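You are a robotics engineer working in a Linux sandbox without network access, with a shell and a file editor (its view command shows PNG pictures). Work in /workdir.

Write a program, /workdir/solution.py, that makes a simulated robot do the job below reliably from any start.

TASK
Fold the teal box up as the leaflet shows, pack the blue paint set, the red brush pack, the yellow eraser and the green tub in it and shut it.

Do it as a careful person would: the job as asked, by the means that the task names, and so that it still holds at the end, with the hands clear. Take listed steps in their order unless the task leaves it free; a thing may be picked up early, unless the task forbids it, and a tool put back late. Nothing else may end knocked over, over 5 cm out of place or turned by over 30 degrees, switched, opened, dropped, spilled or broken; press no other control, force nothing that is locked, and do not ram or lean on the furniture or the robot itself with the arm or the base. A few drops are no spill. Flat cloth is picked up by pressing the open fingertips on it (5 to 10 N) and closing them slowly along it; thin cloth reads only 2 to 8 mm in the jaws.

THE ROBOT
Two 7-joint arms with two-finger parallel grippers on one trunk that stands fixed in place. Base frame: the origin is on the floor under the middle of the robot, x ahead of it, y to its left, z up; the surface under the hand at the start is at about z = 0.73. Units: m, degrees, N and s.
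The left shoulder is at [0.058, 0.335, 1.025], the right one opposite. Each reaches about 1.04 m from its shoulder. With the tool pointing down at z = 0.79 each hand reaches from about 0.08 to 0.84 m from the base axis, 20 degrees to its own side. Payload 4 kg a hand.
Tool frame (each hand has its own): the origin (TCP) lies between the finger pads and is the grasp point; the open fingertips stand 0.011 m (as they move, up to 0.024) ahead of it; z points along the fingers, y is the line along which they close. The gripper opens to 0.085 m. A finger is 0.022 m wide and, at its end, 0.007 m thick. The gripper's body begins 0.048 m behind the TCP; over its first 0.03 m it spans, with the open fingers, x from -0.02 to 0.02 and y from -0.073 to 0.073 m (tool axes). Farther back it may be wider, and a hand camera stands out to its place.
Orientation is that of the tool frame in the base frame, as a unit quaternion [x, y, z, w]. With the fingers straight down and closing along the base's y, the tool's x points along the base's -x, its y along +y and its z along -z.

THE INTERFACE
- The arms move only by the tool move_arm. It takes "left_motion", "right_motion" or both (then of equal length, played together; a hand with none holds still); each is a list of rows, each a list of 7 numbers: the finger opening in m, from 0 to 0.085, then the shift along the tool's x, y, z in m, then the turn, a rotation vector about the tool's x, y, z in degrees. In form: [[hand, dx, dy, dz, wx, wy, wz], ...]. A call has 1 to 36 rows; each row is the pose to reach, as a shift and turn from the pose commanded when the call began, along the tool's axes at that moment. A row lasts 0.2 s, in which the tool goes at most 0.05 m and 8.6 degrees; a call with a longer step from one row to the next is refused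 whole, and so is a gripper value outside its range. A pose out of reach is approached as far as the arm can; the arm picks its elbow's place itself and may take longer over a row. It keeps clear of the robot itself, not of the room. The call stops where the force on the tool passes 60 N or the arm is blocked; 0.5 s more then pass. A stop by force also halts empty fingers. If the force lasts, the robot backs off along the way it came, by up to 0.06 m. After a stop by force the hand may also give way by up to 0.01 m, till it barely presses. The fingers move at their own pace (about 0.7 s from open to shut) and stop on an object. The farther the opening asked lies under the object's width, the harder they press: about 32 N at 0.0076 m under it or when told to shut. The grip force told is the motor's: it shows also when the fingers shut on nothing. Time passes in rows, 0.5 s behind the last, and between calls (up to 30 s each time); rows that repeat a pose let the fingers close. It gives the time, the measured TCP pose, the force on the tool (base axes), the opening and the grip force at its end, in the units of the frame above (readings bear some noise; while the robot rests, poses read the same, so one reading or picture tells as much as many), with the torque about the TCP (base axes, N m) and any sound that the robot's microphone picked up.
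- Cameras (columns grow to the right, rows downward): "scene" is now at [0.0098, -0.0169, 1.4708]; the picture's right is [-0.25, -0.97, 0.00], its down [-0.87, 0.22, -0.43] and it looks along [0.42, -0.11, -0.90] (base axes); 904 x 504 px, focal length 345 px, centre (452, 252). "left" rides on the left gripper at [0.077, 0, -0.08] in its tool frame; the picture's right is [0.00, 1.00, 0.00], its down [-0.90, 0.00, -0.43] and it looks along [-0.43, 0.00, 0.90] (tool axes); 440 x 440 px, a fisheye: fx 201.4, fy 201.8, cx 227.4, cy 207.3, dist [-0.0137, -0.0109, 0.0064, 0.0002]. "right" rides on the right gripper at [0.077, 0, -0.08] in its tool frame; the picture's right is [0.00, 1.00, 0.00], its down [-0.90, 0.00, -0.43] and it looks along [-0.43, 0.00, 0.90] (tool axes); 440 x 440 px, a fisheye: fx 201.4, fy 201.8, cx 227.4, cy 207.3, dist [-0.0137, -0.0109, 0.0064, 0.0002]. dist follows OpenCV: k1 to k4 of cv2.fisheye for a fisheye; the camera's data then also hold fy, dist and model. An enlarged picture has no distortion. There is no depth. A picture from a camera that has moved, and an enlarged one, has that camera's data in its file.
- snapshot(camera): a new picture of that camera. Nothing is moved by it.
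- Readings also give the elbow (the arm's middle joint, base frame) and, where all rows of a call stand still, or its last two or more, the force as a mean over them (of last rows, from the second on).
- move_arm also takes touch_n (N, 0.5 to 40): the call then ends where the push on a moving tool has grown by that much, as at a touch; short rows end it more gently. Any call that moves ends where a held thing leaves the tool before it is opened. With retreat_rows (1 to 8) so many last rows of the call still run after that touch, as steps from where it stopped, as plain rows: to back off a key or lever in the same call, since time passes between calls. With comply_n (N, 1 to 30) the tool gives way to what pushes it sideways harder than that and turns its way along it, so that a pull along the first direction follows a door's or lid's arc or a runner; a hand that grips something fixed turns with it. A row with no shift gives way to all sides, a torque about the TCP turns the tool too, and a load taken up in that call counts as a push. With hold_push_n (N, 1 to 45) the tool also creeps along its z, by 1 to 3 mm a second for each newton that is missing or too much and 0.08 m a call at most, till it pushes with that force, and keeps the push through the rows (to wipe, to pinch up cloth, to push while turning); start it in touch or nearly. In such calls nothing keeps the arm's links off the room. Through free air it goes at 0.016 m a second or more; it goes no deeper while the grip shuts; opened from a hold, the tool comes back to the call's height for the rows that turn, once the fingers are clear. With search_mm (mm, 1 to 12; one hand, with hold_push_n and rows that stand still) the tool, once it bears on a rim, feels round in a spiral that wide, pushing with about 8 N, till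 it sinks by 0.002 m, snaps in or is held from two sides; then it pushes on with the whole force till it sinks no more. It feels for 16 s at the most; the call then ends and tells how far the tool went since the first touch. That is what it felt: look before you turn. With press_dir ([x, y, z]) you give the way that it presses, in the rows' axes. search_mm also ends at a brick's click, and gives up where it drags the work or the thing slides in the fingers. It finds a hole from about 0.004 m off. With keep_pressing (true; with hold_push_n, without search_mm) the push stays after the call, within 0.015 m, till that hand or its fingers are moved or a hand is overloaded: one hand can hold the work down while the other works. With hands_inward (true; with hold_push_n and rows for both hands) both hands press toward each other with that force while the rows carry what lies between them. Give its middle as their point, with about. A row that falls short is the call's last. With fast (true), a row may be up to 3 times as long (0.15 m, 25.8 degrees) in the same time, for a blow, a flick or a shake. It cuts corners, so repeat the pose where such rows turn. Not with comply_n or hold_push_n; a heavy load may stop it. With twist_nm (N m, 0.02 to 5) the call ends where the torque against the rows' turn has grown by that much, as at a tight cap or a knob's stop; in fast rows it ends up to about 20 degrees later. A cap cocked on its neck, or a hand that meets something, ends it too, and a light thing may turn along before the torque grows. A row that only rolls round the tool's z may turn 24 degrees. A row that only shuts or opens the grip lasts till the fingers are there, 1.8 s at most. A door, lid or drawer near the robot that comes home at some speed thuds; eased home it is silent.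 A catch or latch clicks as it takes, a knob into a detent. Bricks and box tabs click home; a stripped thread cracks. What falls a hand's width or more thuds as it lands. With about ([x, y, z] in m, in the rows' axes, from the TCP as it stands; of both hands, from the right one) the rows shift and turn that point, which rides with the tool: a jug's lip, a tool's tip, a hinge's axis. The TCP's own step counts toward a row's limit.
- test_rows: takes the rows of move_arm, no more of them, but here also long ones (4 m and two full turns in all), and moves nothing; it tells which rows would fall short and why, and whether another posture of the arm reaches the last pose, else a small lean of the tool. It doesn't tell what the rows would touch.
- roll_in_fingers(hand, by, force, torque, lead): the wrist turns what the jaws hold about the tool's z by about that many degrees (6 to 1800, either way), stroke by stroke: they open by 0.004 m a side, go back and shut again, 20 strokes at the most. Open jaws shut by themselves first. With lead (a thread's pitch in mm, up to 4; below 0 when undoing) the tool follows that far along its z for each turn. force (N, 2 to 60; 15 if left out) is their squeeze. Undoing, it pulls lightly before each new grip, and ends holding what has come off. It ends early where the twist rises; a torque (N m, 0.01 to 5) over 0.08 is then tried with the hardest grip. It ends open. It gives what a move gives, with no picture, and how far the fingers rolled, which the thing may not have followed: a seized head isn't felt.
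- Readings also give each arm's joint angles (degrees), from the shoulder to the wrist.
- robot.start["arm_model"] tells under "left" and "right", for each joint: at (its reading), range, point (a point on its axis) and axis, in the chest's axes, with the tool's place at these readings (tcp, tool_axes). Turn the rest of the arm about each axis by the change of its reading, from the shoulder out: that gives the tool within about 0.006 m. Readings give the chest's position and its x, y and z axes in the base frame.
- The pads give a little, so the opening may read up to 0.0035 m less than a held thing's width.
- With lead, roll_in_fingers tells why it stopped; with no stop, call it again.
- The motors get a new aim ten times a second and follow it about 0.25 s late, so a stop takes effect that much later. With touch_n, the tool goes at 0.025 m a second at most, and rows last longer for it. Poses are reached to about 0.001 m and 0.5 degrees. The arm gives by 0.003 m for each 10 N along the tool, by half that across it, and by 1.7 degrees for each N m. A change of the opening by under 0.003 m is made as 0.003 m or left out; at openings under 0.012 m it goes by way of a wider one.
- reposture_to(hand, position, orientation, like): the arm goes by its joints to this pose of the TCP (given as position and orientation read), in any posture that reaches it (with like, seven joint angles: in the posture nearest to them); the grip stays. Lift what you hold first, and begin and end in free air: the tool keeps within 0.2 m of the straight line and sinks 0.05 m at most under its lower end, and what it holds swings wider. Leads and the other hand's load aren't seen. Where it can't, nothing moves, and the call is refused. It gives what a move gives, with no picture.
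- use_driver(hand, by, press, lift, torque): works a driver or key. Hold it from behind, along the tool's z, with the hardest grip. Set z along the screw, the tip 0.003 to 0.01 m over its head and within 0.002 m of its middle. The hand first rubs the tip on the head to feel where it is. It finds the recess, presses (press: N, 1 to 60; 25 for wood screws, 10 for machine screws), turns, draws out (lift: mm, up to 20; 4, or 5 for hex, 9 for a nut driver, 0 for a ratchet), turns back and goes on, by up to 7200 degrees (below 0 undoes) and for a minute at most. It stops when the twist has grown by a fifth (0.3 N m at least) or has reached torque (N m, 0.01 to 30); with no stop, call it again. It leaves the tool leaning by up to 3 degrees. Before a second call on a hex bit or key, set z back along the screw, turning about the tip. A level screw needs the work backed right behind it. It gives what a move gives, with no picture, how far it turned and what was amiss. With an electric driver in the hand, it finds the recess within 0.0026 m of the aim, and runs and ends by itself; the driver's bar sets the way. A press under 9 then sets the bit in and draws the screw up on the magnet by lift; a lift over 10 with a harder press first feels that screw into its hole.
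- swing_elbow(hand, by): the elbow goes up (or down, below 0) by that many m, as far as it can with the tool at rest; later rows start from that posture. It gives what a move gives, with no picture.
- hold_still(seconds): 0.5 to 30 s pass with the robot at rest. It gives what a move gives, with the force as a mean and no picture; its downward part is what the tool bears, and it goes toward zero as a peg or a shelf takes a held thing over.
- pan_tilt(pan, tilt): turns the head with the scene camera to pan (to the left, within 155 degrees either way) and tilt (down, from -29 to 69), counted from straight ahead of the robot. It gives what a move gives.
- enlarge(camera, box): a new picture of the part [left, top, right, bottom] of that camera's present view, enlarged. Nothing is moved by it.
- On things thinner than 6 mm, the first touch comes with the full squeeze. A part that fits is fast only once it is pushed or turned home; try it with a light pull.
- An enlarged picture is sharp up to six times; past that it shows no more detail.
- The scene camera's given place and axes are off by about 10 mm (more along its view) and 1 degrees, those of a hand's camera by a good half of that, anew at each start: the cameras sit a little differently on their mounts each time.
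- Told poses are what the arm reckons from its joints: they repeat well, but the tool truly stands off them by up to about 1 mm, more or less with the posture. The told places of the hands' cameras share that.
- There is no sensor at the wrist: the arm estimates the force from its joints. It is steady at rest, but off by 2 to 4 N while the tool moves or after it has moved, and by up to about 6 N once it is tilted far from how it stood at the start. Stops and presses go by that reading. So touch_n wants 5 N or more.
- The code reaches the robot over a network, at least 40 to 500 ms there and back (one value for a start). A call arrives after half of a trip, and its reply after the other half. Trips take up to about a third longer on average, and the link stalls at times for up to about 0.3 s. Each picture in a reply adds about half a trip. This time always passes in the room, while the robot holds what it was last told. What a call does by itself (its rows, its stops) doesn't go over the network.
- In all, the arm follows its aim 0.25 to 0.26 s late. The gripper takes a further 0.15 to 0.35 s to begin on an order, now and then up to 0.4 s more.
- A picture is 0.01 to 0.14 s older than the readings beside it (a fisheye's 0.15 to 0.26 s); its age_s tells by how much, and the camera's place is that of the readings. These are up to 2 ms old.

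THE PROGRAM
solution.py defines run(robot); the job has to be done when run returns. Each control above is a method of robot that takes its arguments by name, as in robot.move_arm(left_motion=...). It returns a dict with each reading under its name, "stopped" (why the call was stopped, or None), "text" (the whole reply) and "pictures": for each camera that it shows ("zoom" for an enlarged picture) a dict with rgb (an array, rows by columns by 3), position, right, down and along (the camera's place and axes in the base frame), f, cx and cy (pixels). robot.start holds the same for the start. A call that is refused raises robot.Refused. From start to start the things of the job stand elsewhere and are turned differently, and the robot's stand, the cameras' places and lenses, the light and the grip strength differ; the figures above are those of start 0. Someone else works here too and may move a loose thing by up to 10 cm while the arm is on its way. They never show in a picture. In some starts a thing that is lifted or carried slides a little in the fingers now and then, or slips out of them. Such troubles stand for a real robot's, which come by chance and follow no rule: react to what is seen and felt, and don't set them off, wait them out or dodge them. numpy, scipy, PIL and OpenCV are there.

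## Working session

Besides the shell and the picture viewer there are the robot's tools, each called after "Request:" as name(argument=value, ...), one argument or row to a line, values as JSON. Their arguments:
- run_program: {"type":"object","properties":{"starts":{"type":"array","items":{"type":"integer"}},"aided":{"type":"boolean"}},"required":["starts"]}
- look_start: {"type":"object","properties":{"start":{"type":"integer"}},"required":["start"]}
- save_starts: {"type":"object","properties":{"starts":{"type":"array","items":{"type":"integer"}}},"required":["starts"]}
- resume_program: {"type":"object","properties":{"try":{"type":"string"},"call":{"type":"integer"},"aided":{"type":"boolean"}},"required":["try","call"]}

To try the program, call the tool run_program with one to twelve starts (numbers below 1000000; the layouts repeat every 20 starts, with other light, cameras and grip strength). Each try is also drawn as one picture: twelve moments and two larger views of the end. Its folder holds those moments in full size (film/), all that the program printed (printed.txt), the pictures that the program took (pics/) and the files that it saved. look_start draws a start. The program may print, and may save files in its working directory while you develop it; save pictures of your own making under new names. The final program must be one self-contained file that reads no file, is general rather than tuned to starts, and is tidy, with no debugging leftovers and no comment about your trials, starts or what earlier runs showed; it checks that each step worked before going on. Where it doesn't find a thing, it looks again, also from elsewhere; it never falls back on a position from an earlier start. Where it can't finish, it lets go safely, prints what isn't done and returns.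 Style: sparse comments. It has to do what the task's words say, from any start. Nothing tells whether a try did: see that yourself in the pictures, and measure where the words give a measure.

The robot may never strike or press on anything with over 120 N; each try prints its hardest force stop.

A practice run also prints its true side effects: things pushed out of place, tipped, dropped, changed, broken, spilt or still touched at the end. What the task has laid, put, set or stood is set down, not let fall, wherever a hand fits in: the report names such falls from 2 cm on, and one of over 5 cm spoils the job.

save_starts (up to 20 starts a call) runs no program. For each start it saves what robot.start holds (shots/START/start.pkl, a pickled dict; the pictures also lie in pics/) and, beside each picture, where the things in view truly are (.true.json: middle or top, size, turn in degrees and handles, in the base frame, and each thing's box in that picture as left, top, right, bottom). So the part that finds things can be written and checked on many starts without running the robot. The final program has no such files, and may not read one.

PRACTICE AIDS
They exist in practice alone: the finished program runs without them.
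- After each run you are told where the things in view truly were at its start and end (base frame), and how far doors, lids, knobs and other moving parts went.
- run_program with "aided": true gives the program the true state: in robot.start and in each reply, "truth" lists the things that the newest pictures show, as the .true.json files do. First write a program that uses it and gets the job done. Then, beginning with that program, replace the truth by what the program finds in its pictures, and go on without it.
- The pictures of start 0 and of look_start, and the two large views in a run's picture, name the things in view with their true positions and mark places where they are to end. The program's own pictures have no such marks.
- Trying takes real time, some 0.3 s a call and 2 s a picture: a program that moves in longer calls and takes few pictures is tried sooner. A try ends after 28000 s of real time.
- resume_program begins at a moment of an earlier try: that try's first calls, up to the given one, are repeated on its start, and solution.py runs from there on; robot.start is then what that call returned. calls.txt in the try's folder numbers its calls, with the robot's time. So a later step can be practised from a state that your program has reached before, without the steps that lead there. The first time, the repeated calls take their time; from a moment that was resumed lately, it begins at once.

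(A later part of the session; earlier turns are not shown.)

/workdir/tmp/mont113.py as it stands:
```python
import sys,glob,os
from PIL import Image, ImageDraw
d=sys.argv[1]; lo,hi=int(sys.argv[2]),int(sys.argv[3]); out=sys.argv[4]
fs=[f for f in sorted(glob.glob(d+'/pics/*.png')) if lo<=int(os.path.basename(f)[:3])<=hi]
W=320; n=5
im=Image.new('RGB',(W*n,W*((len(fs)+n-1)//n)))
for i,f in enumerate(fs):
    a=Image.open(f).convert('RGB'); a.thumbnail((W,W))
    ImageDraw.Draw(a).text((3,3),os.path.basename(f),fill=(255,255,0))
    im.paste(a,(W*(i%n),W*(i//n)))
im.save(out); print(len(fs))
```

View /workdir/tmp/m113a.png

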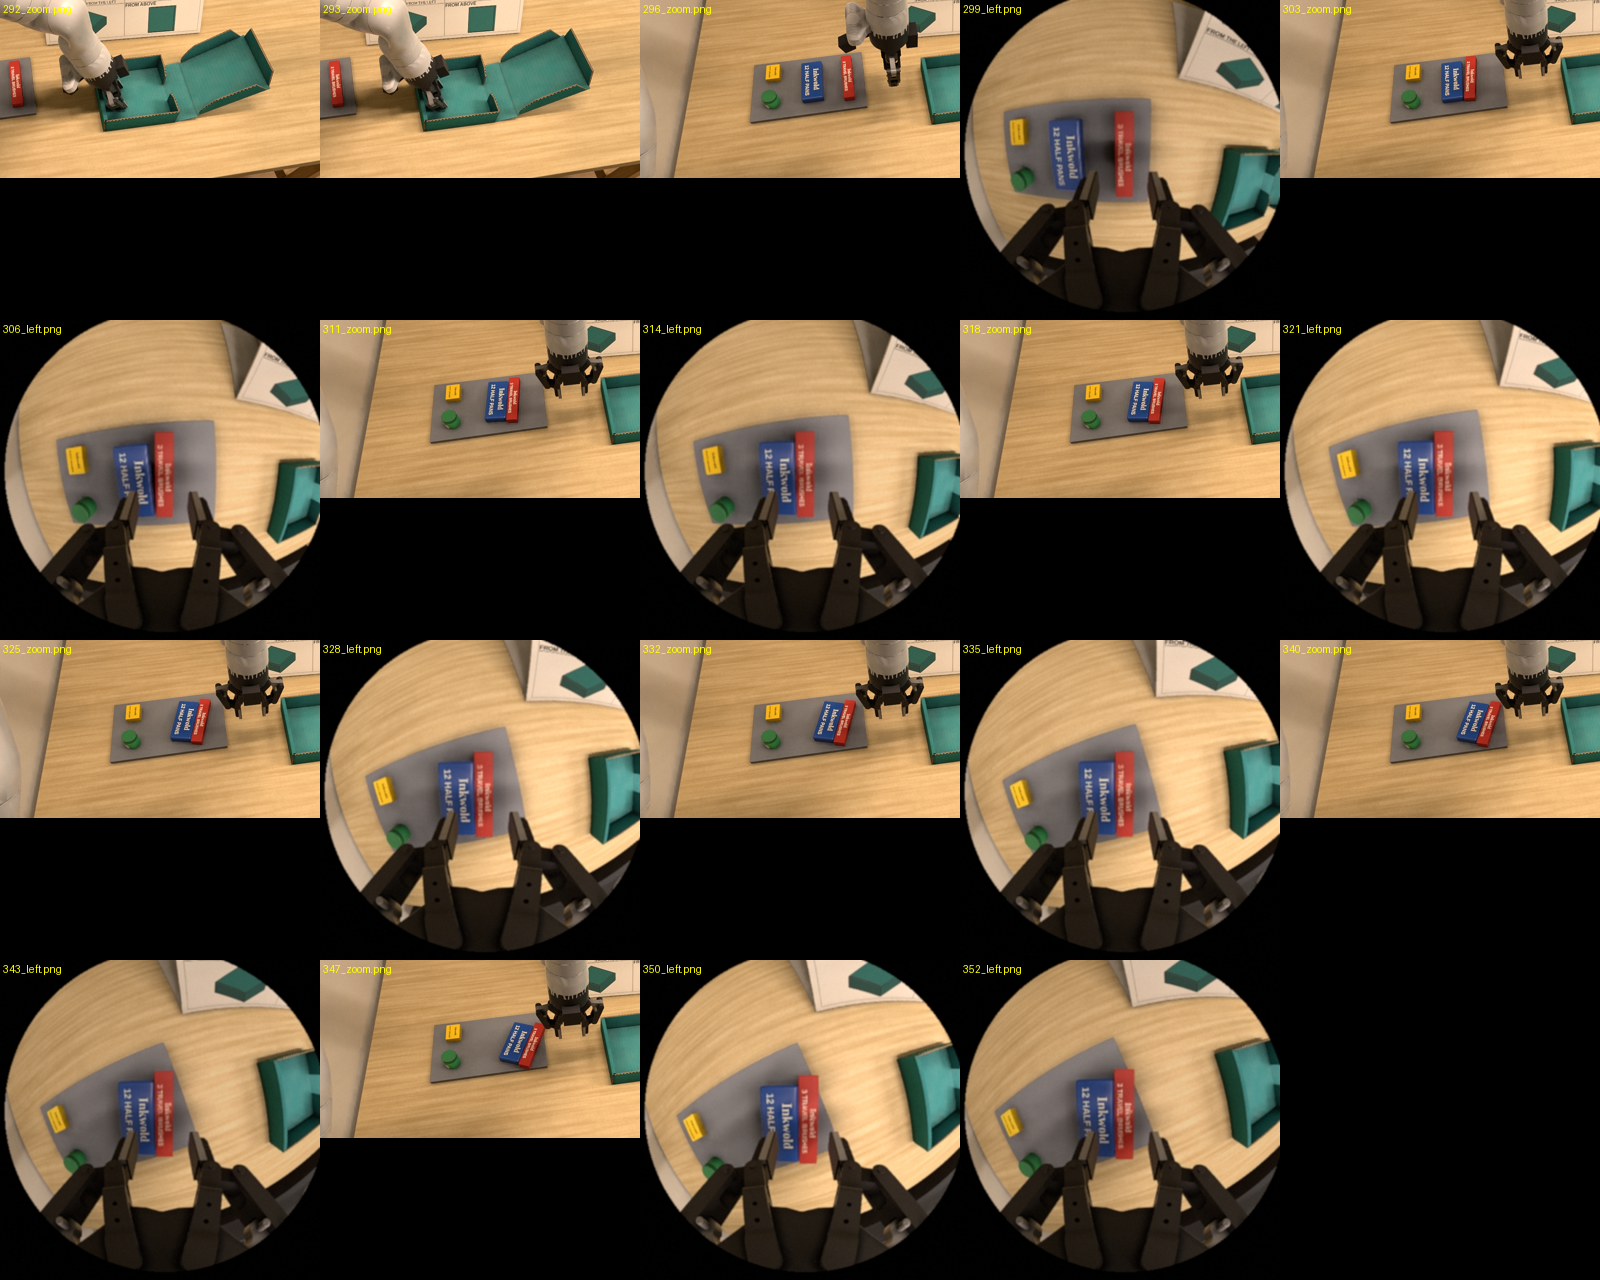

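```bash
cd /workdir; cat src/mk.py; cat src/z_dev.py; cat sum.sh lg.sh; for r in runs/07[012]_*; do echo $r $(wc -l < $r/calls.txt); done
```

```text
"""mk.py [truth|eyes|final] [run stage [last]] -> solution.py"""
import sys, glob, pickle, base64, py_compile
mode = sys.argv[1]; rd = lambda n: open('/workdir/src/' + n + '.py').read()
parts = {'truth': ['a_core', 't_truth', 'd_job', 'z_dev'], 'eyes': ['a_core', 'b_model', 'c_view', 'c_eyes', 'd_job', 'e_run', 'z_dev'], 'final': ['a_core', 'b_model', 'c_view', 'c_eyes', 'd_job', 'e_run']}[mode]
s = ''.join(map(rd, parts))
if len(sys.argv) > 2:
    if sys.argv[2] != '-':
        d = sorted(glob.glob('/workdir/runs/%s*' % sys.argv[2]))[0]; b = open('%s/stage%s.pkl' % (d, sys.argv[3]), 'rb').read(); n = pickle.loads(b)['n']
        s += '\nSTAGE, FIRST, KEPT = %s, %d, %r\n' % (sys.argv[3], n, base64.b64encode(b).decode()); print('resume', d.split('/')[-1], 'call', n)
    if len(sys.argv) > 4: s += 'LAST = %s\n' % sys.argv[4]
open('/workdir/solution.py', 'w').write(s); py_compile.compile('/workdir/solution.py', doraise=True); print(len(s.split('\n')), 'lines')


import pickle, sys, traceback, time
SHORT = {'right side': 'S-', 'left side': 'S+', 'right front ear': 'EF-', 'left front ear': 'EF+', 'right back ear': 'EB-', 'left back ear': 'EB+',
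         'front wall': 'F', 'wall top': 'T', 'inner wall': 'I', 'back wall': 'B', 'lid': 'L', 'lid flap': 'P', 'right lid wing': 'W-', 'left lid wing': 'W+'}
CENTRES = np.array([[0.525, -0.21], [0.472, -0.249], [0.481, -0.108], [0.49, -0.135], [0.392, -0.167], [0.39, -0.053], [0.444, -0.288], [0.497, -0.15], [0.465, -0.171], [0.501, -0.201],
                    [0.537, -0.136], [0.552, -0.187], [0.511, -0.265], [0.443, -0.16], [0.559, -0.168], [0.504, -0.079], [0.35, -0.144], [0.498, -0.18], [0.564, -0.194], [0.52, -0.163]])


def note(*a):
    with open('log.txt', 'a') as f: print(*a, file=f)


def print(*a, say=print, **k):
    if not k: note('PRINT', *a)
    say(*a, **k)


class Watch:
    """Logs every call; keeps the truth of aided runs."""
    def __init__(s, robot):
        s.r, s.seen, s.things, s.n, s.job, s.shown, s.cpu = robot, {}, {}, globals().get('FIRST', 0), None, {}, time.process_time()
        s.absorb(robot.start); s.first = s.box(); s.idx = []

    def absorb(s, r):
        for t in r.get('truth') or []: s.things[t['name']] = t

    def box(s):
        t = s.things.get('teal box')
        return t and Frame([*t['centre'][:2], 0.73], wrap(t['yaw'] + 180))

    def layout(s): return int(np.argmin(np.linalg.norm(CENTRES - s.first.o[:2], axis=1)))

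    def line(s, k, r, kw):
        fr = [f for f in traceback.extract_stack()[:-2] if f.name not in ('go', 'go2', 'move', 'both', 'wait', 'run', '<module>', 'zoom', 'reposture', 'call', 'play', 'find_box', 'look', 'look2', 'view', 'hand_view', '<lambda>', 'attempt', 'succeeds', 'play2') and f.filename == run.__code__.co_filename]
        out = '%3d %s:%d' % (s.n, fr[-1].name if fr else '', fr[-1].lineno if fr else 0)
        B = s.job and s.job.box or s.box()
        if 'clock' in r and B:
            out += ' t%.0f' % r['clock']
            for h in HANDS:
                F = np.array(r[h + '_wrist_force']) @ B.R
                if h + '_motion' not in kw and kw.get('hand') != h and (np.linalg.norm(F - s.shown.get(h, 0)) < 4): continue
                s.shown[h] = F
                R = Rot.from_quat(r[h + '_orientation']).as_matrix(); w = r[h + '_grip_width']
                tip = B.local(r[h + '_position'] + R[:, 2] * tip_ahead(w)); e = B.local(r[h + '_position']) - B.local(s.job.g.cmd[h].p)
                sw = min(range(-90, 91, 2), key=lambda a: np.linalg.norm(elbow(h, Pose(r[h + '_position'], R, 0), a) - r[h + '_elbow']))
                out += ' %s%d(%.0f,%.0f,%.1f)' % (h[0].upper(), sw, *tip) + (' ELBOW%.2f' % r['left_elbow'][1] if h == 'left' and r['left_elbow'][1] > 0.385 else '') + (' J7=%.0f' % r[h + '_joint angles'][6] if abs(r[h + '_joint angles'][6]) > 160 else '') + (' e(%.0f,%.0f,%.0f)' % tuple(e) if np.abs(e).max() > 1.5 else '') + (' F(%.0f,%.0f,%.0f)' % tuple(F) if np.abs(F).max() > 4.5 else '') + ' w%.1f' % (w * 1000) + (' g%.0f' % r[h + '_grasp_force'] if r[h + '_grasp_force'] > 2 else '')
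        else: out += ' ' + k[:4]
        T = s.box()
        if T and B and r.get('truth'):
            d = B.local(T.o); a = wrap(T.yaw - B.yaw); tl = s.things['teal box']['tilt']
            now = np.r_[d[:2], a, tl]
            if np.abs(now - s.shown.get('box', 0)).max() > 1.4: s.shown['box'] = now; out += ' box(%.0f,%.0f y%.0f t%.0f)' % tuple(now)
            for t in r['truth']:
                n = SHORT.get(t['name'][9:])
                if n and 'now' in t and abs(t['now'] - s.shown.get(n, 0)) > 1.5:
                    s.shown[n] = t['now']; out += ' %s%.0f' % (n + ' ' * (len(n) > 1), t['now'])
        if r.get('stopped'): out += ' STOP ' + re.sub(r'stopped in |\(| hand\)|the ', '', str(r['stopped']))[:44]
        for key in r:
            if (key.startswith('hardest') or 'sound' in key or 'heard' in key) and s.seen.get(key) != r[key]:
                s.seen[key] = r[key]; out += ' !! %s %s' % (key[:14], r[key])
        note(out, *[l[:150] for l in r['text'].split('\n') if 'clock' in r and l.split(':')[0] not in r and not l.startswith('stopped') and 'times; it has' not in l and l.strip()])

    def __getattr__(s, k):
        f = getattr(s.r, k)
        if not callable(f) or k == 'Refused': return f
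        def call(**kw):
            r = f(**kw); s.n += 1; s.absorb(r); s.line(k, r, kw)
            for name, p in (r.get('pictures') or {}).items():
                s.idx.append(dict(n=s.n, name=name, kw=kw, cam={a: b for a, b in p.items() if a != 'rgb'}, things=dict(s.things), fresh=[t['name'] for t in r.get('truth') or []],
                                  last={a: b for a, b in s.job.g.last.items() if a.startswith(HANDS)}, where=[x.name for x in traceback.extract_stack()[-6:-1]]))
            return r
        return call


def run(robot):
    robot = Watch(robot); job = robot.job = Job(robot)
    spy(job, robot)
    first = globals().get('STAGE', 0)
    if first:
        job.g.wait(0.5); restore(job)
    try:
        for i, (_, step) in list(enumerate(STEPS))[first:globals().get('LAST', 99)]:
            note('== stage %d %s (after call %d)' % (i, step.__name__, robot.n))
            pickle.dump(keep(job), open('stage%d.pkl' % i, 'wb'))
            if first: step(job)
            elif not attempt(job, step): print('GAVE UP', step.__name__); break
        if robot.things and job.fold['back'] > 70:
            for t in (0.5, 30):
                job.g.wait(t); robot.snapshot(camera='scene'); note('END', t, state(robot))
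    except Failed as e:
        print('FAILED', e)
    except Exception:
        note(traceback.format_exc()); print(traceback.format_exc()[-400:])
    pickle.dump(robot.idx, open('index.pkl', 'wb'))


def state(robot):
    T = lambda n: robot.things.get('teal box ' + n, {})
    return ' '.join('%s %.1f' % (SHORT[n], T(n).get('now', -99)) for n in ('back wall', 'lid', 'lid flap', 'right lid wing', 'left lid wing', 'right side', 'left side')) + ' lid z %.1f' % (T('lid').get('centre', [0] * 3)[2] * 1000 - 730)


def keep(job):
    plain = lambda v: ('Frame', v.o.tolist(), v.yaw) if isinstance(v, Frame) else v
    return dict(n=job.robot.n, box=plain(job.box), goal=plain(job.workplace), fold=job.fold, cmd={h: (q.p.tolist(), q.R.tolist(), q.w) for h, q in job.g.cmd.items()}, things=job.robot.things,
                error={c: e.tolist() for c, e in job.eyes.error.items()}, table=job.table and {k: v.astype(np.float32) if isinstance(v, np.ndarray) else v for k, v in vars(job.table).items() if k != 'blank'} if job.fold['side-'] < 10 else None)


def restore(job):
    import base64
    k = pickle.loads(base64.b64decode(KEPT))
    job.box, job.fold = k['box'] and Frame(*k['box'][1:]), k['fold']
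    job.workplace = Frame(*k['goal'][1:]) if k.get('goal') else Frame([0.45, -0.19, job.box.o[2]], 0)
    job.g.cmd = {h: Pose(p, np.array(R), w) for h, (p, R, w) in k['cmd'].items()}
    job.robot.things = {**k['things'], **job.robot.things}
    job.eyes.error = {c: np.array(e) for c, e in k['error'].items()}; job.eyes.scene = job.eyes.view('scene')
    if k['table']: job.table = Table.__new__(Table); vars(job.table).update(k['table'])


TRUE = {'side-': 'right side', 'side+': 'left side', 'front ear-': 'right front ear', 'front ear+': 'left front ear', 'back ear-': 'right back ear',
        'back ear+': 'left back ear', 'front': 'front wall', 'top': 'wall top', 'inner': 'inner wall', 'back': 'back wall', 'lid': 'lid',
        'flap': 'lid flap', 'wing-': 'right lid wing', 'wing+': 'left lid wing'}


def spy(job, robot):
    play = job.g.play
    def play2(rows, options):
        why = play(rows, options)
        if why == 'out of reach':
            m = {h + '_motion': [[0.03, *map(float, job.g.measured(h).R.T @ (p[-1].p - job.g.measured(h).p)), *map(float, Rot.from_matrix(job.g.measured(h).R.T @ p[-1].R).as_rotvec(degrees=True))]] for h, p in rows.items()}
            note('    SHORT', {h: np.round(job.g.last[h + '_joint angles']).tolist() for h in rows}, robot.test_rows(**m)['text'][:400].replace('\n', ' '))
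        return why
    job.g.play = play2
    go, drops = job.g.go, dict(globals().get('DROPS', {}))
    def go2(left=None, right=None, **kw):
        name = job.unpacked and job.unpacked[0].name.split()[1]
        if kw.get('carrying') and isinstance(left, list) and len(left) == 3 and name in drops:
            y = drops.pop(name); q = left[2].moved(job.box.R @ EY * (y - job.unpacked[0].place[1]) / 1000); note('    DROP', name, y)
            go(left=left[:2] + [q]); go(left=[q.moved(w=q.w + 0.02)] * 4); job.g.cmd['left'] = q.moved(w=q.w + 0.02); go(left=q); robot.snapshot(camera='scene')
            t = robot.things[job.unpacked[0].name]; note('    lies', job.box.local(t['centre']).round(), 'tilt', t.get('tilt'), 'yaw', t['yaw']); return False
        return go(left, right, **kw)
    job.g.go = go2
    look, good, held = job.look, job.eyes.find_good, job.eyes.find_held
    def look2(*names):
        t = time.process_time(); r = look(*names); T = robot.box(); out = ''
        if T:
            d = job.box.local(T.o); a = wrap(T.yaw - job.box.yaw)
            if np.abs(d[:2]).max() > 2.4 or abs(a) > 1.6: out += ' ERR(%.0f,%.0f y%.0f)' % (*d[:2], a)
        for n in names: out += ' %s %.0f/%.0f' % (SHORT[TRUE[n]], job.fold[n], robot.things.get('teal box ' + TRUE[n], {}).get('now', -99))
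        if out or not r: note('    saw%s%s' % (out, '' if r else ' MOVED to %.3f %.3f %.0f' % (*job.box.o[:2], job.box.yaw)))
        return r
    def tell(g, at, what):
        t = robot.things.get(g.name)
        note('    %s %s' % (what, g.name), at and '%s z%.0f' % (job.box.local(at.o)[:2].round(), job.box.local(at.o)[2]),
             'err %s y%.0f foot%.0f' % (((at.o[:2] - t['centre'][:2]) * 1000).round(), wrap(at.yaw - t['yaw'] + 90 * ('eraser' in g.name), 180), t['foot_top_z'][0] * 1000 - 730) if t and at else '')
    def good2(g, view, z, *a):
        s = good(g, view, z, *a); tell(g, s and s.at, 'good m%.1f%s' % (s.misfit, ' FELL' * (s.size != g.size)) if s else 'good'); return s
    def held2(g, view, h):
        at = held(g, view, h); tell(g, at, 'held' + ' (unseen)' * (at is h.at)); return at
    job.look, job.eyes.find_good, job.eyes.find_held = look2, good2, held2
#!/bin/bash
# sum.sh RUNPREFIX : troubles and end state of each start of a run
for d in /workdir/runs/$1*; do echo "== $(basename $d) $(grep '^END 30' $d/log.txt)"
grep -a '!! hard\|SHORT\|Trouble\|MOVED\|GAVE\|Traceback\|clear_wall:.*w9\|FELL\|put:.*held thing\|ERR\|ELBOW\|J7=\|None' $d/log.txt | sed 's/STOP row.*held thing left.*/LEFT/' | cut -c1-${2:-130} | head -${3:-10}
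awk '$1 ~ /^[0-9]+$/ {split($2,a,":"); c[a[1]]++} END {printf "   calls:"; for (k in c) if (k ~ /shove|carry|crack|bend_|raise_front|roll_front|lift_lid|swing|pick|shut/) printf " %s %d", k, c[k]; print ""}' $d/log.txt; done
#!/bin/bash
# lg.sh run from to : condensed log between calls
awk -v a=${2:-0} -v b=${3:-9999} '$1 ~ /^[0-9]+$/ {n=$1} n>=a && n<=b' runs/$1/log.txt | grep -v ' snap$\| enla$\| t[0-9]*$' | sed 's/STOP row.*held thing left.*/LEFT/' | cut -c1-${4:-150}
runs/070_start100 328
runs/070_start101 341
runs/070_start103 350
runs/070_start105 372
runs/070_start110 323
runs/070_start111 338
runs/071_start102 347
runs/071_start104 350
runs/071_start106 352
runs/071_start107 325
runs/071_start108 358
runs/071_start109 358
runs/071_start112 338
runs/072_start113 469
runs/072_start114 389
runs/072_start115 353
runs/072_start116 343
runs/072_start117 345
runs/072_start118 328
runs/072_start119 324
```

```bash
cd /workdir; ls runs/072_start114/pics | grep png | tr '\n' ' '; sed -n 1,222p solution.py
```

```text
000_left.png 000_right.png 000_scene.png 007_scene.png 013_scene.png 014_zoom.png 016_right.png 019_right.png 021_right.png 023_right.png 026_right.png 030_left.png 033_left.png 035_scene.png 038_zoom.png 042_zoom.png 054_zoom.png 058_zoom.png 063_zoom.png 070_zoom.png 071_zoom.png 091_zoom.png 094_zoom.png 099_zoom.png 106_zoom.png 107_zoom.png 125_zoom.png 127_zoom.png 131_zoom.png 139_zoom.png 146_zoom.png 150_zoom.png 155_zoom.png 162_zoom.png 169_zoom.png 172_zoom.png 177_zoom.png 179_zoom.png 183_zoom.png 191_zoom.png 197_zoom.png 216_zoom.png 223_zoom.png 226_zoom.png 227_zoom.png 229_zoom.png 233_zoom.png 240_zoom.png 249_zoom.png 258_zoom.png 259_zoom.png 268_zoom.png 269_zoom.png 278_zoom.png 279_zoom.png 282_zoom.png 285_left.png 288_zoom.png 291_zoom.png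 293_left.png 297_left.png 300_zoom.png 303_left.png 306_zoom.png 311_zoom.png 313_left.png 315_zoom.png 322_zoom.png 325_zoom.png 327_left.png 330_zoom.png 333_zoom.png 335_left.png 338_zoom.png 340_zoom.png 342_left.png 346_left.png 348_zoom.png 351_left.png 353_left.png 357_zoom.png 359_zoom.png 361_left.png 368_zoom.png 371_left.png 374_zoom.png 375_zoom.png 376_zoom.png 378_zoom.png 381_left.png 385_left.png 387_zoom.png 390_left.png 393_zoom.png 395_zoom.png 397_left.png 401_left.png 404_zoom.png 405_zoom.png 412_zoom.png 413_zoom.png 414_zoom.png 415_zoom.png 436_zoom.png """Folds the teal box as its leaflet shows, packs the four goods and shuts it.

Box frame (mm): origin on the table under the middle of the floor, Y toward the front wall,
X along that wall and away from the robot.
"""
import re
from contextlib import suppress
from itertools import permutations, product

import cv2
import numpy as np
from scipy.ndimage import map_coordinates
from scipy.optimize import least_squares
from scipy.spatial.transform import Rotation as Rot

HANDS = ('left', 'right')
END = {'left': 1, 'right': -1}
SHOULDER = {h: np.array([0.058, 0.335 * END[h], 1.025]) for h in HANDS}
EX, EY, EZ = np.eye(3)


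class Failed(Exception):
    pass


def sind(a):
    return np.sin(np.radians(a))


def cosd(a):
    return np.cos(np.radians(a))


def wrap(a, period=360):
    return (a + period / 2) % period - period / 2


def turn(axis, deg):
    return Rot.from_rotvec(np.asarray(axis) / np.linalg.norm(axis) * np.radians(deg)).as_matrix()


def tip_ahead(opening):
    s = (opening / 2 - 0.0055) / 0.0575
    return 0.011 + 0.0575 * (np.sqrt(1 - s * s) - 0.766)


def stance(cam, lean=0.0, toward=0.0):
    """Fingers down, the hand's camera at heading cam, the hand leaning toward heading toward."""
    x = turn(EZ, cam) @ EX
    return turn(turn(EZ, toward) @ EY, lean) @ np.column_stack([x, np.cross(-EZ, x), -EZ])


class Pose:
    def __init__(self, p, R, w):
        self.p, self.R, self.w = np.array(p, float), R, w

    def moved(self, d=(0, 0, 0), w=None):
        return Pose(self.p + d, self.R, self.w if w is None else w)

    def backed(self, d, w=None):
        return self.moved(-self.R[:, 2] * d, w)

    def angle(self, other):
        return np.degrees(Rot.from_matrix(self.R.T @ other.R).magnitude())

    def toward(self, other, t):
        r = Rot.from_matrix(self.R.T @ other.R).as_rotvec()
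        return Pose(self.p + (other.p - self.p) * t, self.R @ Rot.from_rotvec(r * t).as_matrix(), other.w)


class Frame:
    def __init__(self, o, yaw):
        self.o, self.yaw, self.R = np.array(o, float), yaw, turn(EZ, yaw)

    def world(self, mm):
        return self.o + np.asarray(mm, float) @ self.R.T / 1000

    def local(self, p):
        return (np.asarray(p) - self.o) @ self.R * 1000

    def toward(self, other, t):
        return Frame(self.o + (other.o - self.o) * t, self.yaw + wrap(other.yaw - self.yaw) * t)

    def near(self, other, mm, deg=180, period=360):
        return np.linalg.norm(self.local(other.o)[:2]) < mm and abs(wrap(self.yaw - other.yaw, period)) <= deg

    def tip(self, mm, R, w=0.0, at=(0, 0, 0)):
        """The pose that brings at (mm, tool axes, from between the fingertips) to mm."""
        R = self.R @ R
        return Pose(self.world(mm) - R @ (np.array(at) / 1000 + EZ * tip_ahead(w)), R, w)


def elbow(h, pose, swivel):
    """Where the elbow is when it is swung swivel degrees outward from its highest place."""
    arm = pose.backed(0.31).p - SHOULDER[h]
    reach, out = np.linalg.norm(arm), np.cross(EZ, arm) / np.linalg.norm(arm[:2])
    along = min(0.421, (reach ** 2 + 0.421 ** 2 - 0.314 ** 2) / 2 / reach)
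    side = np.cross(arm / reach, out) * cosd(swivel) + out * END[h] * sind(swivel)
    return SHOULDER[h] + arm / reach * along + side * np.sqrt(0.421 ** 2 - along ** 2)


class Rig:
    """Moves the hands through absolute poses."""

    def __init__(self, robot):
        self.robot, self.last = robot, robot.start
        self.cmd = {h: self.measured(h) for h in HANDS}

    def measured(self, h):
        r = self.last
        return Pose(r[h + '_position'], Rot.from_quat(r[h + '_orientation']).as_matrix(), r[h + '_grip_width'])

    def force(self, h):
        return np.array(self.last[h + '_wrist_force'])

    def lag(self, h):
        """How far the hand is pushed off its commanded place, in mm."""
        return (self.measured(h).p - self.cmd[h].p) * 1000

    def sync(self, *hands):
        for h in hands or HANDS:
            self.cmd[h] = self.measured(h).moved(w=self.cmd[h].w)

    def wait(self, seconds):
        self.last = self.robot.hold_still(seconds=seconds)

    def rows(self, paths, step, deg):
        rows, at = {h: [] for h in paths}, self.cmd
        for i in range(max(map(len, paths.values()))):
            to = {h: p[min(i, len(p) - 1)] for h, p in paths.items()}
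            n = max(max(np.linalg.norm(to[h].p - at[h].p) / step, at[h].angle(to[h]) / deg) for h in paths)
            n = max(1, int(np.ceil(n - 1e-6)))
            for h in paths:
                rows[h] += [at[h].toward(to[h], (j + 1) / n) for j in range(n)]
            at = to
        return rows

    def play(self, rows, options):
        motion = {}
        for h, poses in rows.items():
            c, self.cmd[h] = self.cmd[h], poses[-1]
            motion[h + '_motion'] = [[float(np.clip(q.w, 0, 0.085)), *map(float, c.R.T @ (q.p - c.p)),
                                      *map(float, Rot.from_matrix(c.R.T @ q.R).as_rotvec(degrees=True))] for q in poses]
        self.last = self.robot.move_arm(**motion, **options)
        short = any(np.linalg.norm(self.lag(h)) > 8 + np.linalg.norm(self.force(h))
                    or self.measured(h).angle(self.cmd[h]) > 15 for h in rows)
        return self.last['stopped'] or short and 'out of reach'

    def go(self, left=None, right=None, step=0.03, deg=8.0, carrying=False, **options):
        """Returns False if the move ended at a touch or fell short."""
        paths = {h: p if isinstance(p, list) else [p] for h, p in zip(HANDS, (left, right)) if p is not None}
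        for _ in range(40):
            rows, done = self.rows(paths, step, deg), 36
            why = self.play({h: r[:done] for h, r in rows.items()}, options)
            if why:
                row = re.search(r'row (\d+)', why)
                done = int(row.group(1)) - 1 if row else 0
                for h in paths:
                    self.cmd[h] = rows[h][min(done, len(rows[h]) - 1)]
                # A stop also takes the push off the hand that holds the box down.
                halted = HANDS if self.last['stopped'] else paths
                pressing = {h: [self.cmd[h]] for h in halted if h not in paths and self.lag(h)[2] > 3}
                self.sync(*halted)
                if pressing and self.play(self.rows(pressing, 0.006, deg), {}):
                    self.sync()
                if 'passed its limit' in why or 'blocked' in why:
                    raise Failed('an arm ran into something')
                # Card that springs off a finger is told as a held thing leaving the tool.
                if carrying or 'left the tool' not in why:
                    return False
            paths = {h: r[done:] for h, r in rows.items()}
            if not any(paths.values()):
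                return True
        return False

    def move(self, h, path, **options):
        return self.go(**{h: path}, **options)

    def both(self, pairs, **options):
        return self.go(**{h: [p[h] for p in pairs] for h in HANDS}, **options)

    def joints(self, h, pose, swivel, seed):
        model = self.robot.start['arm_model'][h]

        def misfit(q):
            R, t, places = np.eye(3), np.array(self.last['chest position']), []
            for point, axis, a in zip(np.array(model['point']), model['axis'], q - model['at']):
                places.append(R @ point + t)
                R = R @ turn(axis, a)
                t = places[-1] - R @ point
            twist = Rot.from_matrix(R @ np.transpose(model['tool_axes']) @ pose.R.T).as_rotvec()
            return np.r_[R @ model['tcp'] + t - pose.p, 0.3 * twist, 0.1 * (places[3] - elbow(h, pose, swivel))]

        low, high = np.transpose(model['range'])
        return least_squares(misfit, np.clip(seed, low + 4, high - 4), bounds=(low + 3, high - 3)).x

    def reposture(self, h, pose, swivel, seed=(0, 40, 0, 90, 0, 60, 0)):
        like, quaternion = self.joints(h, pose, swivel, seed).tolist(), Rot.from_matrix(pose.R).as_quat().tolist()
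        try:
            self.last = self.robot.reposture_to(hand=h, position=pose.p.tolist(), orientation=quaternion, like=like)
        except self.robot.Refused as trouble:
            print('Trouble:', trouble)
        self.sync(h)

    def swing(self, h, pose, swivel):
        """Goes a long way by the joints, so that the elbow stays off the room's wall and the wrist off its stops."""
        if np.linalg.norm(pose.p - self.cmd[h].p) > 0.06 or pose.angle(self.cmd[h]) > 30:
            self.reposture(h, pose, swivel)
        return self.move(h, pose)

    def set_elbow(self, h, swivel):
        """Swings the elbow back into place; over many moves it creeps toward the trunk and the other arm."""
        pose = self.measured(h)
        if np.linalg.norm(elbow(h, pose, swivel) - self.last[h + '_elbow']) > 0.055:
            self.reposture(h, pose, swivel, self.last[h + '_joint angles'])


CARD = 2.6
EAR_FOOT = 85


def mirrored(half):
```

```bash
cd /workdir; python3 tmp/mont113.py runs/072_start114 297 362 tmp/m114.png; sed -n 322,460p solution.py; sed -n 738,800p solution.py; sed -n 838,848p solution.py
```

```text
23
    """A picture with its camera. error is the camera's turn (degrees) and shift (mm) in its mount's axes."""

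    def __init__(self, picture, error, mount=np.eye(3)):
        self.picture, self.mount = picture, mount
        self.rgb = cv2.GaussianBlur(np.asarray(picture['rgb'], np.float32), (0, 0), 0.7)
        self.hsv = cv2.cvtColor(self.rgb, cv2.COLOR_RGB2HSV)
        r, g, b = cv2.split(self.rgb)
        self.chroma = g - r
        self.teal = np.clip((g - r) / (g + r + 20) * 6 - 0.4, 0, 1)
        self.correct(error)

    def correct(self, error):
        p, M = self.picture, self.mount
        self.eye = p['position'] + M @ error[3:] / 1000
        self.R = M @ Rot.from_rotvec(error[:3], degrees=True).as_matrix() @ M.T @ np.column_stack(
            [p['right'], p['down'], p['along']])

    def project(self, points):
        p, c = self.picture, (points - self.eye) @ self.R
        if p.get('model') == 'fisheye':
            r = np.hypot(c[..., 0], c[..., 1]) + 1e-9
            t = np.arctan2(r, c[..., 2])
            scale = t * np.polyval([*p['dist'][::-1], 1], t * t) / r
        else:
            scale = 1 / np.maximum(c[..., 2], 1e-3)
        return c[..., :2] * scale[..., None] * [p['f'], p.get('fy') or p['f']] + [p['cx'] - 0.5, p['cy'] - 0.5]

    def ground(self, uv, z, guess):
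        """The point at height z that is seen at uv."""
        return np.r_[least_squares(lambda p: self.project(np.r_[p, z]) - uv, guess[:2]).x, z]

    def pixels_per_mm(self, point):
        return self.picture['f'] / np.linalg.norm(point - self.eye) / 1000

    @staticmethod
    def sample(image, uv):
        return np.nan_to_num(map_coordinates(image, [uv[..., 1], uv[..., 0]], order=1, cval=np.nan))

    def edges(self, points, tangents, normals):
        uv = self.project(points)
        n = (self.project(points + tangents * 1e-3) - uv)[:, ::-1] * [1, -1]
        n *= np.sign(np.sum(n * (self.project(points + normals * 1e-3) - uv), 1))[:, None]
        return uv, n / (np.linalg.norm(n, axis=1, keepdims=True) + 1e-9)

    def contrast(self, edges, off):
        """For each edge point: teal off px inside it, and not teal as far outside."""
        uv, n = self.edges(*edges)
        inside = np.all((uv > off) & (uv < np.array(self.teal.shape[::-1]) - off - 1), 1)
        return (self.sample(self.teal, uv - n * off) - self.sample(self.teal, uv + n * off)) * inside

    def match(self, edges, reach):
        """Which edge points have the end of a teal face within reach px, where that is, and across what direction."""
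        uv, n = self.edges(*edges)
        s = np.arange(-reach - 2, reach + 2.01, 0.5)
        line = uv[:, None] + s[:, None] * n[:, None]
        chroma, teal = self.sample(self.chroma, line), self.sample(self.teal, line)
        drop = chroma[:, :-4] - chroma[:, 4:]
        valid = (teal[:, :-8] > 0.6) & (np.minimum(teal[:, 6:-2], teal[:, 8:]) < 0.4)
        i = np.argmax(drop[:, 2:-2] * valid * np.exp(-(s[4:-4] / (1.5 * reach)) ** 2), 1)
        rows = np.arange(len(i))
        a, b, c = (drop[rows, i + k] for k in (1, 2, 3))
        at = s[i + 4] + 0.5 * np.clip((c - a) / np.maximum(4 * b - 2 * a - 2 * c, 1e-3), -1, 1)
        ok = valid[rows, i] & (b > 10) & np.all((line >= 0) & (line <= np.array(self.teal.shape[::-1]) - 1), (1, 2))
        return ok, (uv + at[:, None] * n)[ok], n[ok]

    def search(self, box, fold, panels=PANELS):
        """The box's pose that fits best, on grids of (span mm, step mm, span degrees, step degrees)."""
        for span, step, swing, notch in ((120, 12, 24, 4), (12, 4, 4.5, 1.5)):
            teal = cv2.GaussianBlur(self.teal, (0, 0), 0.4 * step * self.pixels_per_mm(box.o))
            points, _, normals = (a[::3] for a in outline(box, fold, self.eye, panels))
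            pairs = np.array([points - normals * step / 1000, points + normals * step / 1000]) - box.o
            grid = np.arange(-span, span + 1, step) / 1000
            places = box.o + np.array([(x, y, 0) for x in grid for y in grid])
            found = []
            for a in np.arange(-swing, swing + 0.1, notch):
                seen = self.sample(teal, self.project(places[:, None, None] + pairs @ turn(EZ, a).T))
                score = np.mean(seen[:, 0] * (1.3 - seen[:, 1]), 1)
                found.append((score.max(), a, places[score.argmax()]))
            _, a, o = max(found, key=lambda f: f[0])
            box = Frame(o, wrap(box.yaw + a))
        return box

    def scan(self, box, fold, ranges, off):
        """Sets the folds named in ranges to the values there that fit best."""
        names, off = descendants(next(iter(ranges))), max(1.5, off * self.pixels_per_mm(box.o))
        trials = [dict(zip(ranges, values)) for values in product(*ranges.values())]
        fold.update(max(trials, key=lambda t: self.contrast(outline(box, {**fold, **t}, self.eye, names), off).sum()))

    def refine(self, box, fold, names=(), panels=PANELS):
        """Fits the box's pose and the folds named; returns the pose and the number of edge points that agree."""
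        start = np.array([0, 0, 0] + [fold[n] for n in names], float)

        def edges(x):
            frame = Frame(box.o + [x[0] / 1000, x[1] / 1000, 0], box.yaw + x[2])
            return frame, outline(frame, {**fold, **dict(zip(names, x[3:]))}, self.eye, panels)

        def misfit(x):
            return np.r_[np.sum((self.project(edges(x)[1][0][ok]) - uv) * n, 1), (x - start) / 10]

        x = start
        for reach in (5, 3, 1.8):
            ok, uv, n = self.match(edges(x)[1], max(2, round(reach * self.pixels_per_mm(box.o))))
            fit = least_squares(misfit, x, loss='cauchy', f_scale=0.8, max_nfev=12)
            x = fit.x
        fold.update(zip(names, x[3:]))
        return edges(x)[0], int(np.sum(np.abs(fit.fun[:len(uv)]) < 1.2))

    def patches(self, good):
        """The outlines of the largest patches in the good's colour, without and with their glare and shade."""
        (low, high), (h, s, v) = good.hues, cv2.split(self.hsv)
        hue = (h - low) % 360 < high - low
        masks = [cv2.morphologyEx(np.uint8(hue & (s > good.saturation * k) & (v > dark)), cv2.MORPH_OPEN, np.ones((3, 3)))
                 for k, dark in ((1, 25), (0.55, 4))]
        for mask in masks:
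            labels = cv2.connectedComponents(cv2.dilate(mask, np.ones((7, 7))))[1] * mask
            sure = np.bincount(labels[masks[0] > 0], minlength=1)
            largest = [i for i in np.argsort(-sure)[:3] if sure[i] > 36]
            for group in [[i] for i in largest] + [largest[:2]] * (len(largest) > 1):
                yield cv2.convexHull(np.argwhere(np.isin(labels, group))[:, ::-1].astype(np.int32))[:, 0]

    def surround(self, hull):
        """The shares of grey and of teal around a patch."""
        patch = cv2.fillConvexPoly(np.zeros(self.teal.shape, np.uint8), hull, 1)
        ring = cv2.dilate(patch, np.ones((17, 17))) > cv2.dilate(patch, np.ones((7, 7)))
        return np.mean(self.hsv[ring, 1] < 0.28), np.mean(self.teal[ring] > 0.6)

    def fit(self, hull, corners, start):
        """The pose on start's level in which corners fill the hull, and the misfit in mm."""
        ways = np.array([(cosd(a), sind(a)) for a in range(0, 360, 10)]).T
        extent, scale = np.max(hull @ ways, 0) + 0.5, self.pixels_per_mm(start.o)
        frame = lambda x: Frame(start.o + [x[0] / 1000, x[1] / 1000, 0], start.yaw + x[2])

        def misfit(x):
            over = (np.max(self.project(frame(x).world(corners)) @ ways, 0) - extent) / scale
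            return np.r_[over - np.clip(np.median(over), -1.5, 2.5), x[2] / 200]

        best = least_squares(misfit, np.zeros(3), loss='soft_l1', f_scale=0.7, max_nfev=25)
        return frame(best.x), np.mean(np.abs(best.fun))



class Job:
    def __init__(self, robot):
        self.robot, self.g, self.eyes = robot, Rig(robot), Eyes(robot)
        self.box, self.table, self.workplace, self.fold = None, None, None, dict(FLAT)
        self.unpacked, self.taken_at, self.jammed = list(GOODS), None, False

    def look(self, *names):
        """Finds the box anew and measures the folds named; tells whether the box is still where it was."""
        before, self.box = self.box, self.eyes.find_box(self.box, self.fold, names)
        return self.box.near(before, 8, 4)

    def hand_view(self, h):
        return self.eyes.view(h, self.g.measured(h).R)

    def park(self, *hands):
        paths = {}
        for h in hands or HANDS:
            c = self.g.cmd[h]
            paths[h] = [c.moved(EZ * max(0, self.box.o[2] + 0.11 - c.p[2])),
                        self.box.tip([0, END[h] * 170, 110], stance(CAM[h]), c.w)]
        self.g.go(**paths)
        self.g.sync(*paths)
        for h in paths:
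            self.g.set_elbow(h, SWIVEL[h])

    def hold(self, h, x, y, lean=20, force=18, brace=(0, 0, 0)):
        """Holds the box down by its floor, braced against a push to come; the arm's give keeps up the force."""
        g = self.g
        at = lambda z: self.box.tip([x, y, CARD + 11 * sind(lean) + z], stance(CAM[h], lean, CAM[h]), 0.05)
        for _ in range(3):
            g.move(h, at(75))
            if self.look():
                break
        g.move(h, at(7))
        g.sync(h)
        idle = g.force(h)[2]
        g.move(h, at(-8), step=0.005)
        more = np.clip((force / max(g.force(h)[2] - idle, 4) - 1) * max(g.lag(h)[2], 4), -3, 16)
        g.move(h, [at(-8 - more), at(-8 - more).moved(self.box.R @ brace / 1000)], step=0.005)
        if g.lag(h)[2] < 3:
            raise Failed('holding the box down')
        self.look()

    def aside(self):
        for h in HANDS:
            self.g.move(h, ASIDE[h])
            self.g.set_elbow(h, SWIVEL[h])
            if np.linalg.norm(self.g.measured(h).p - ASIDE[h].p) > 0.02:
                self.g.reposture(h, ASIDE[h], SWIVEL[h])

    def let_go(self):
        """Sets down what the left hand carries, frees both hands and takes them aside."""
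        g = self.g
        g.sync()
        self.put_back()
        for h in HANDS:
            q = g.cmd[h].moved(w=g.measured(h).w + 0.012)
            high = q.backed(0.05).p
            g.move(h, [q, q, q, q.backed(0.05), Pose([*high[:2], max(high[2], 0.97)], q.R, q.w)], step=0.02)
        self.aside()

        raise Failed('measuring the blank')

    def shove(self, side, y, by, w):
        """Pushes the blank by its near or its far edge with the right hand's fingers, w apart."""
        g, edge = self.g, 133 if y > -142 else 120
        at = lambda d, z: self.box.tip([side * (edge + d), y, z], stance(0, 20, 90 + 90 * side), w, [-side * 11, 0, 0])
        g.go(right=[at(-70, 130), at(12, 25)])
        g.sync('right')
        g.go(right=[at(12, -1), at(-by, -1), at(10 - by, 25)], step=0.007)
        g.go(right=at(-edge, 130))
```

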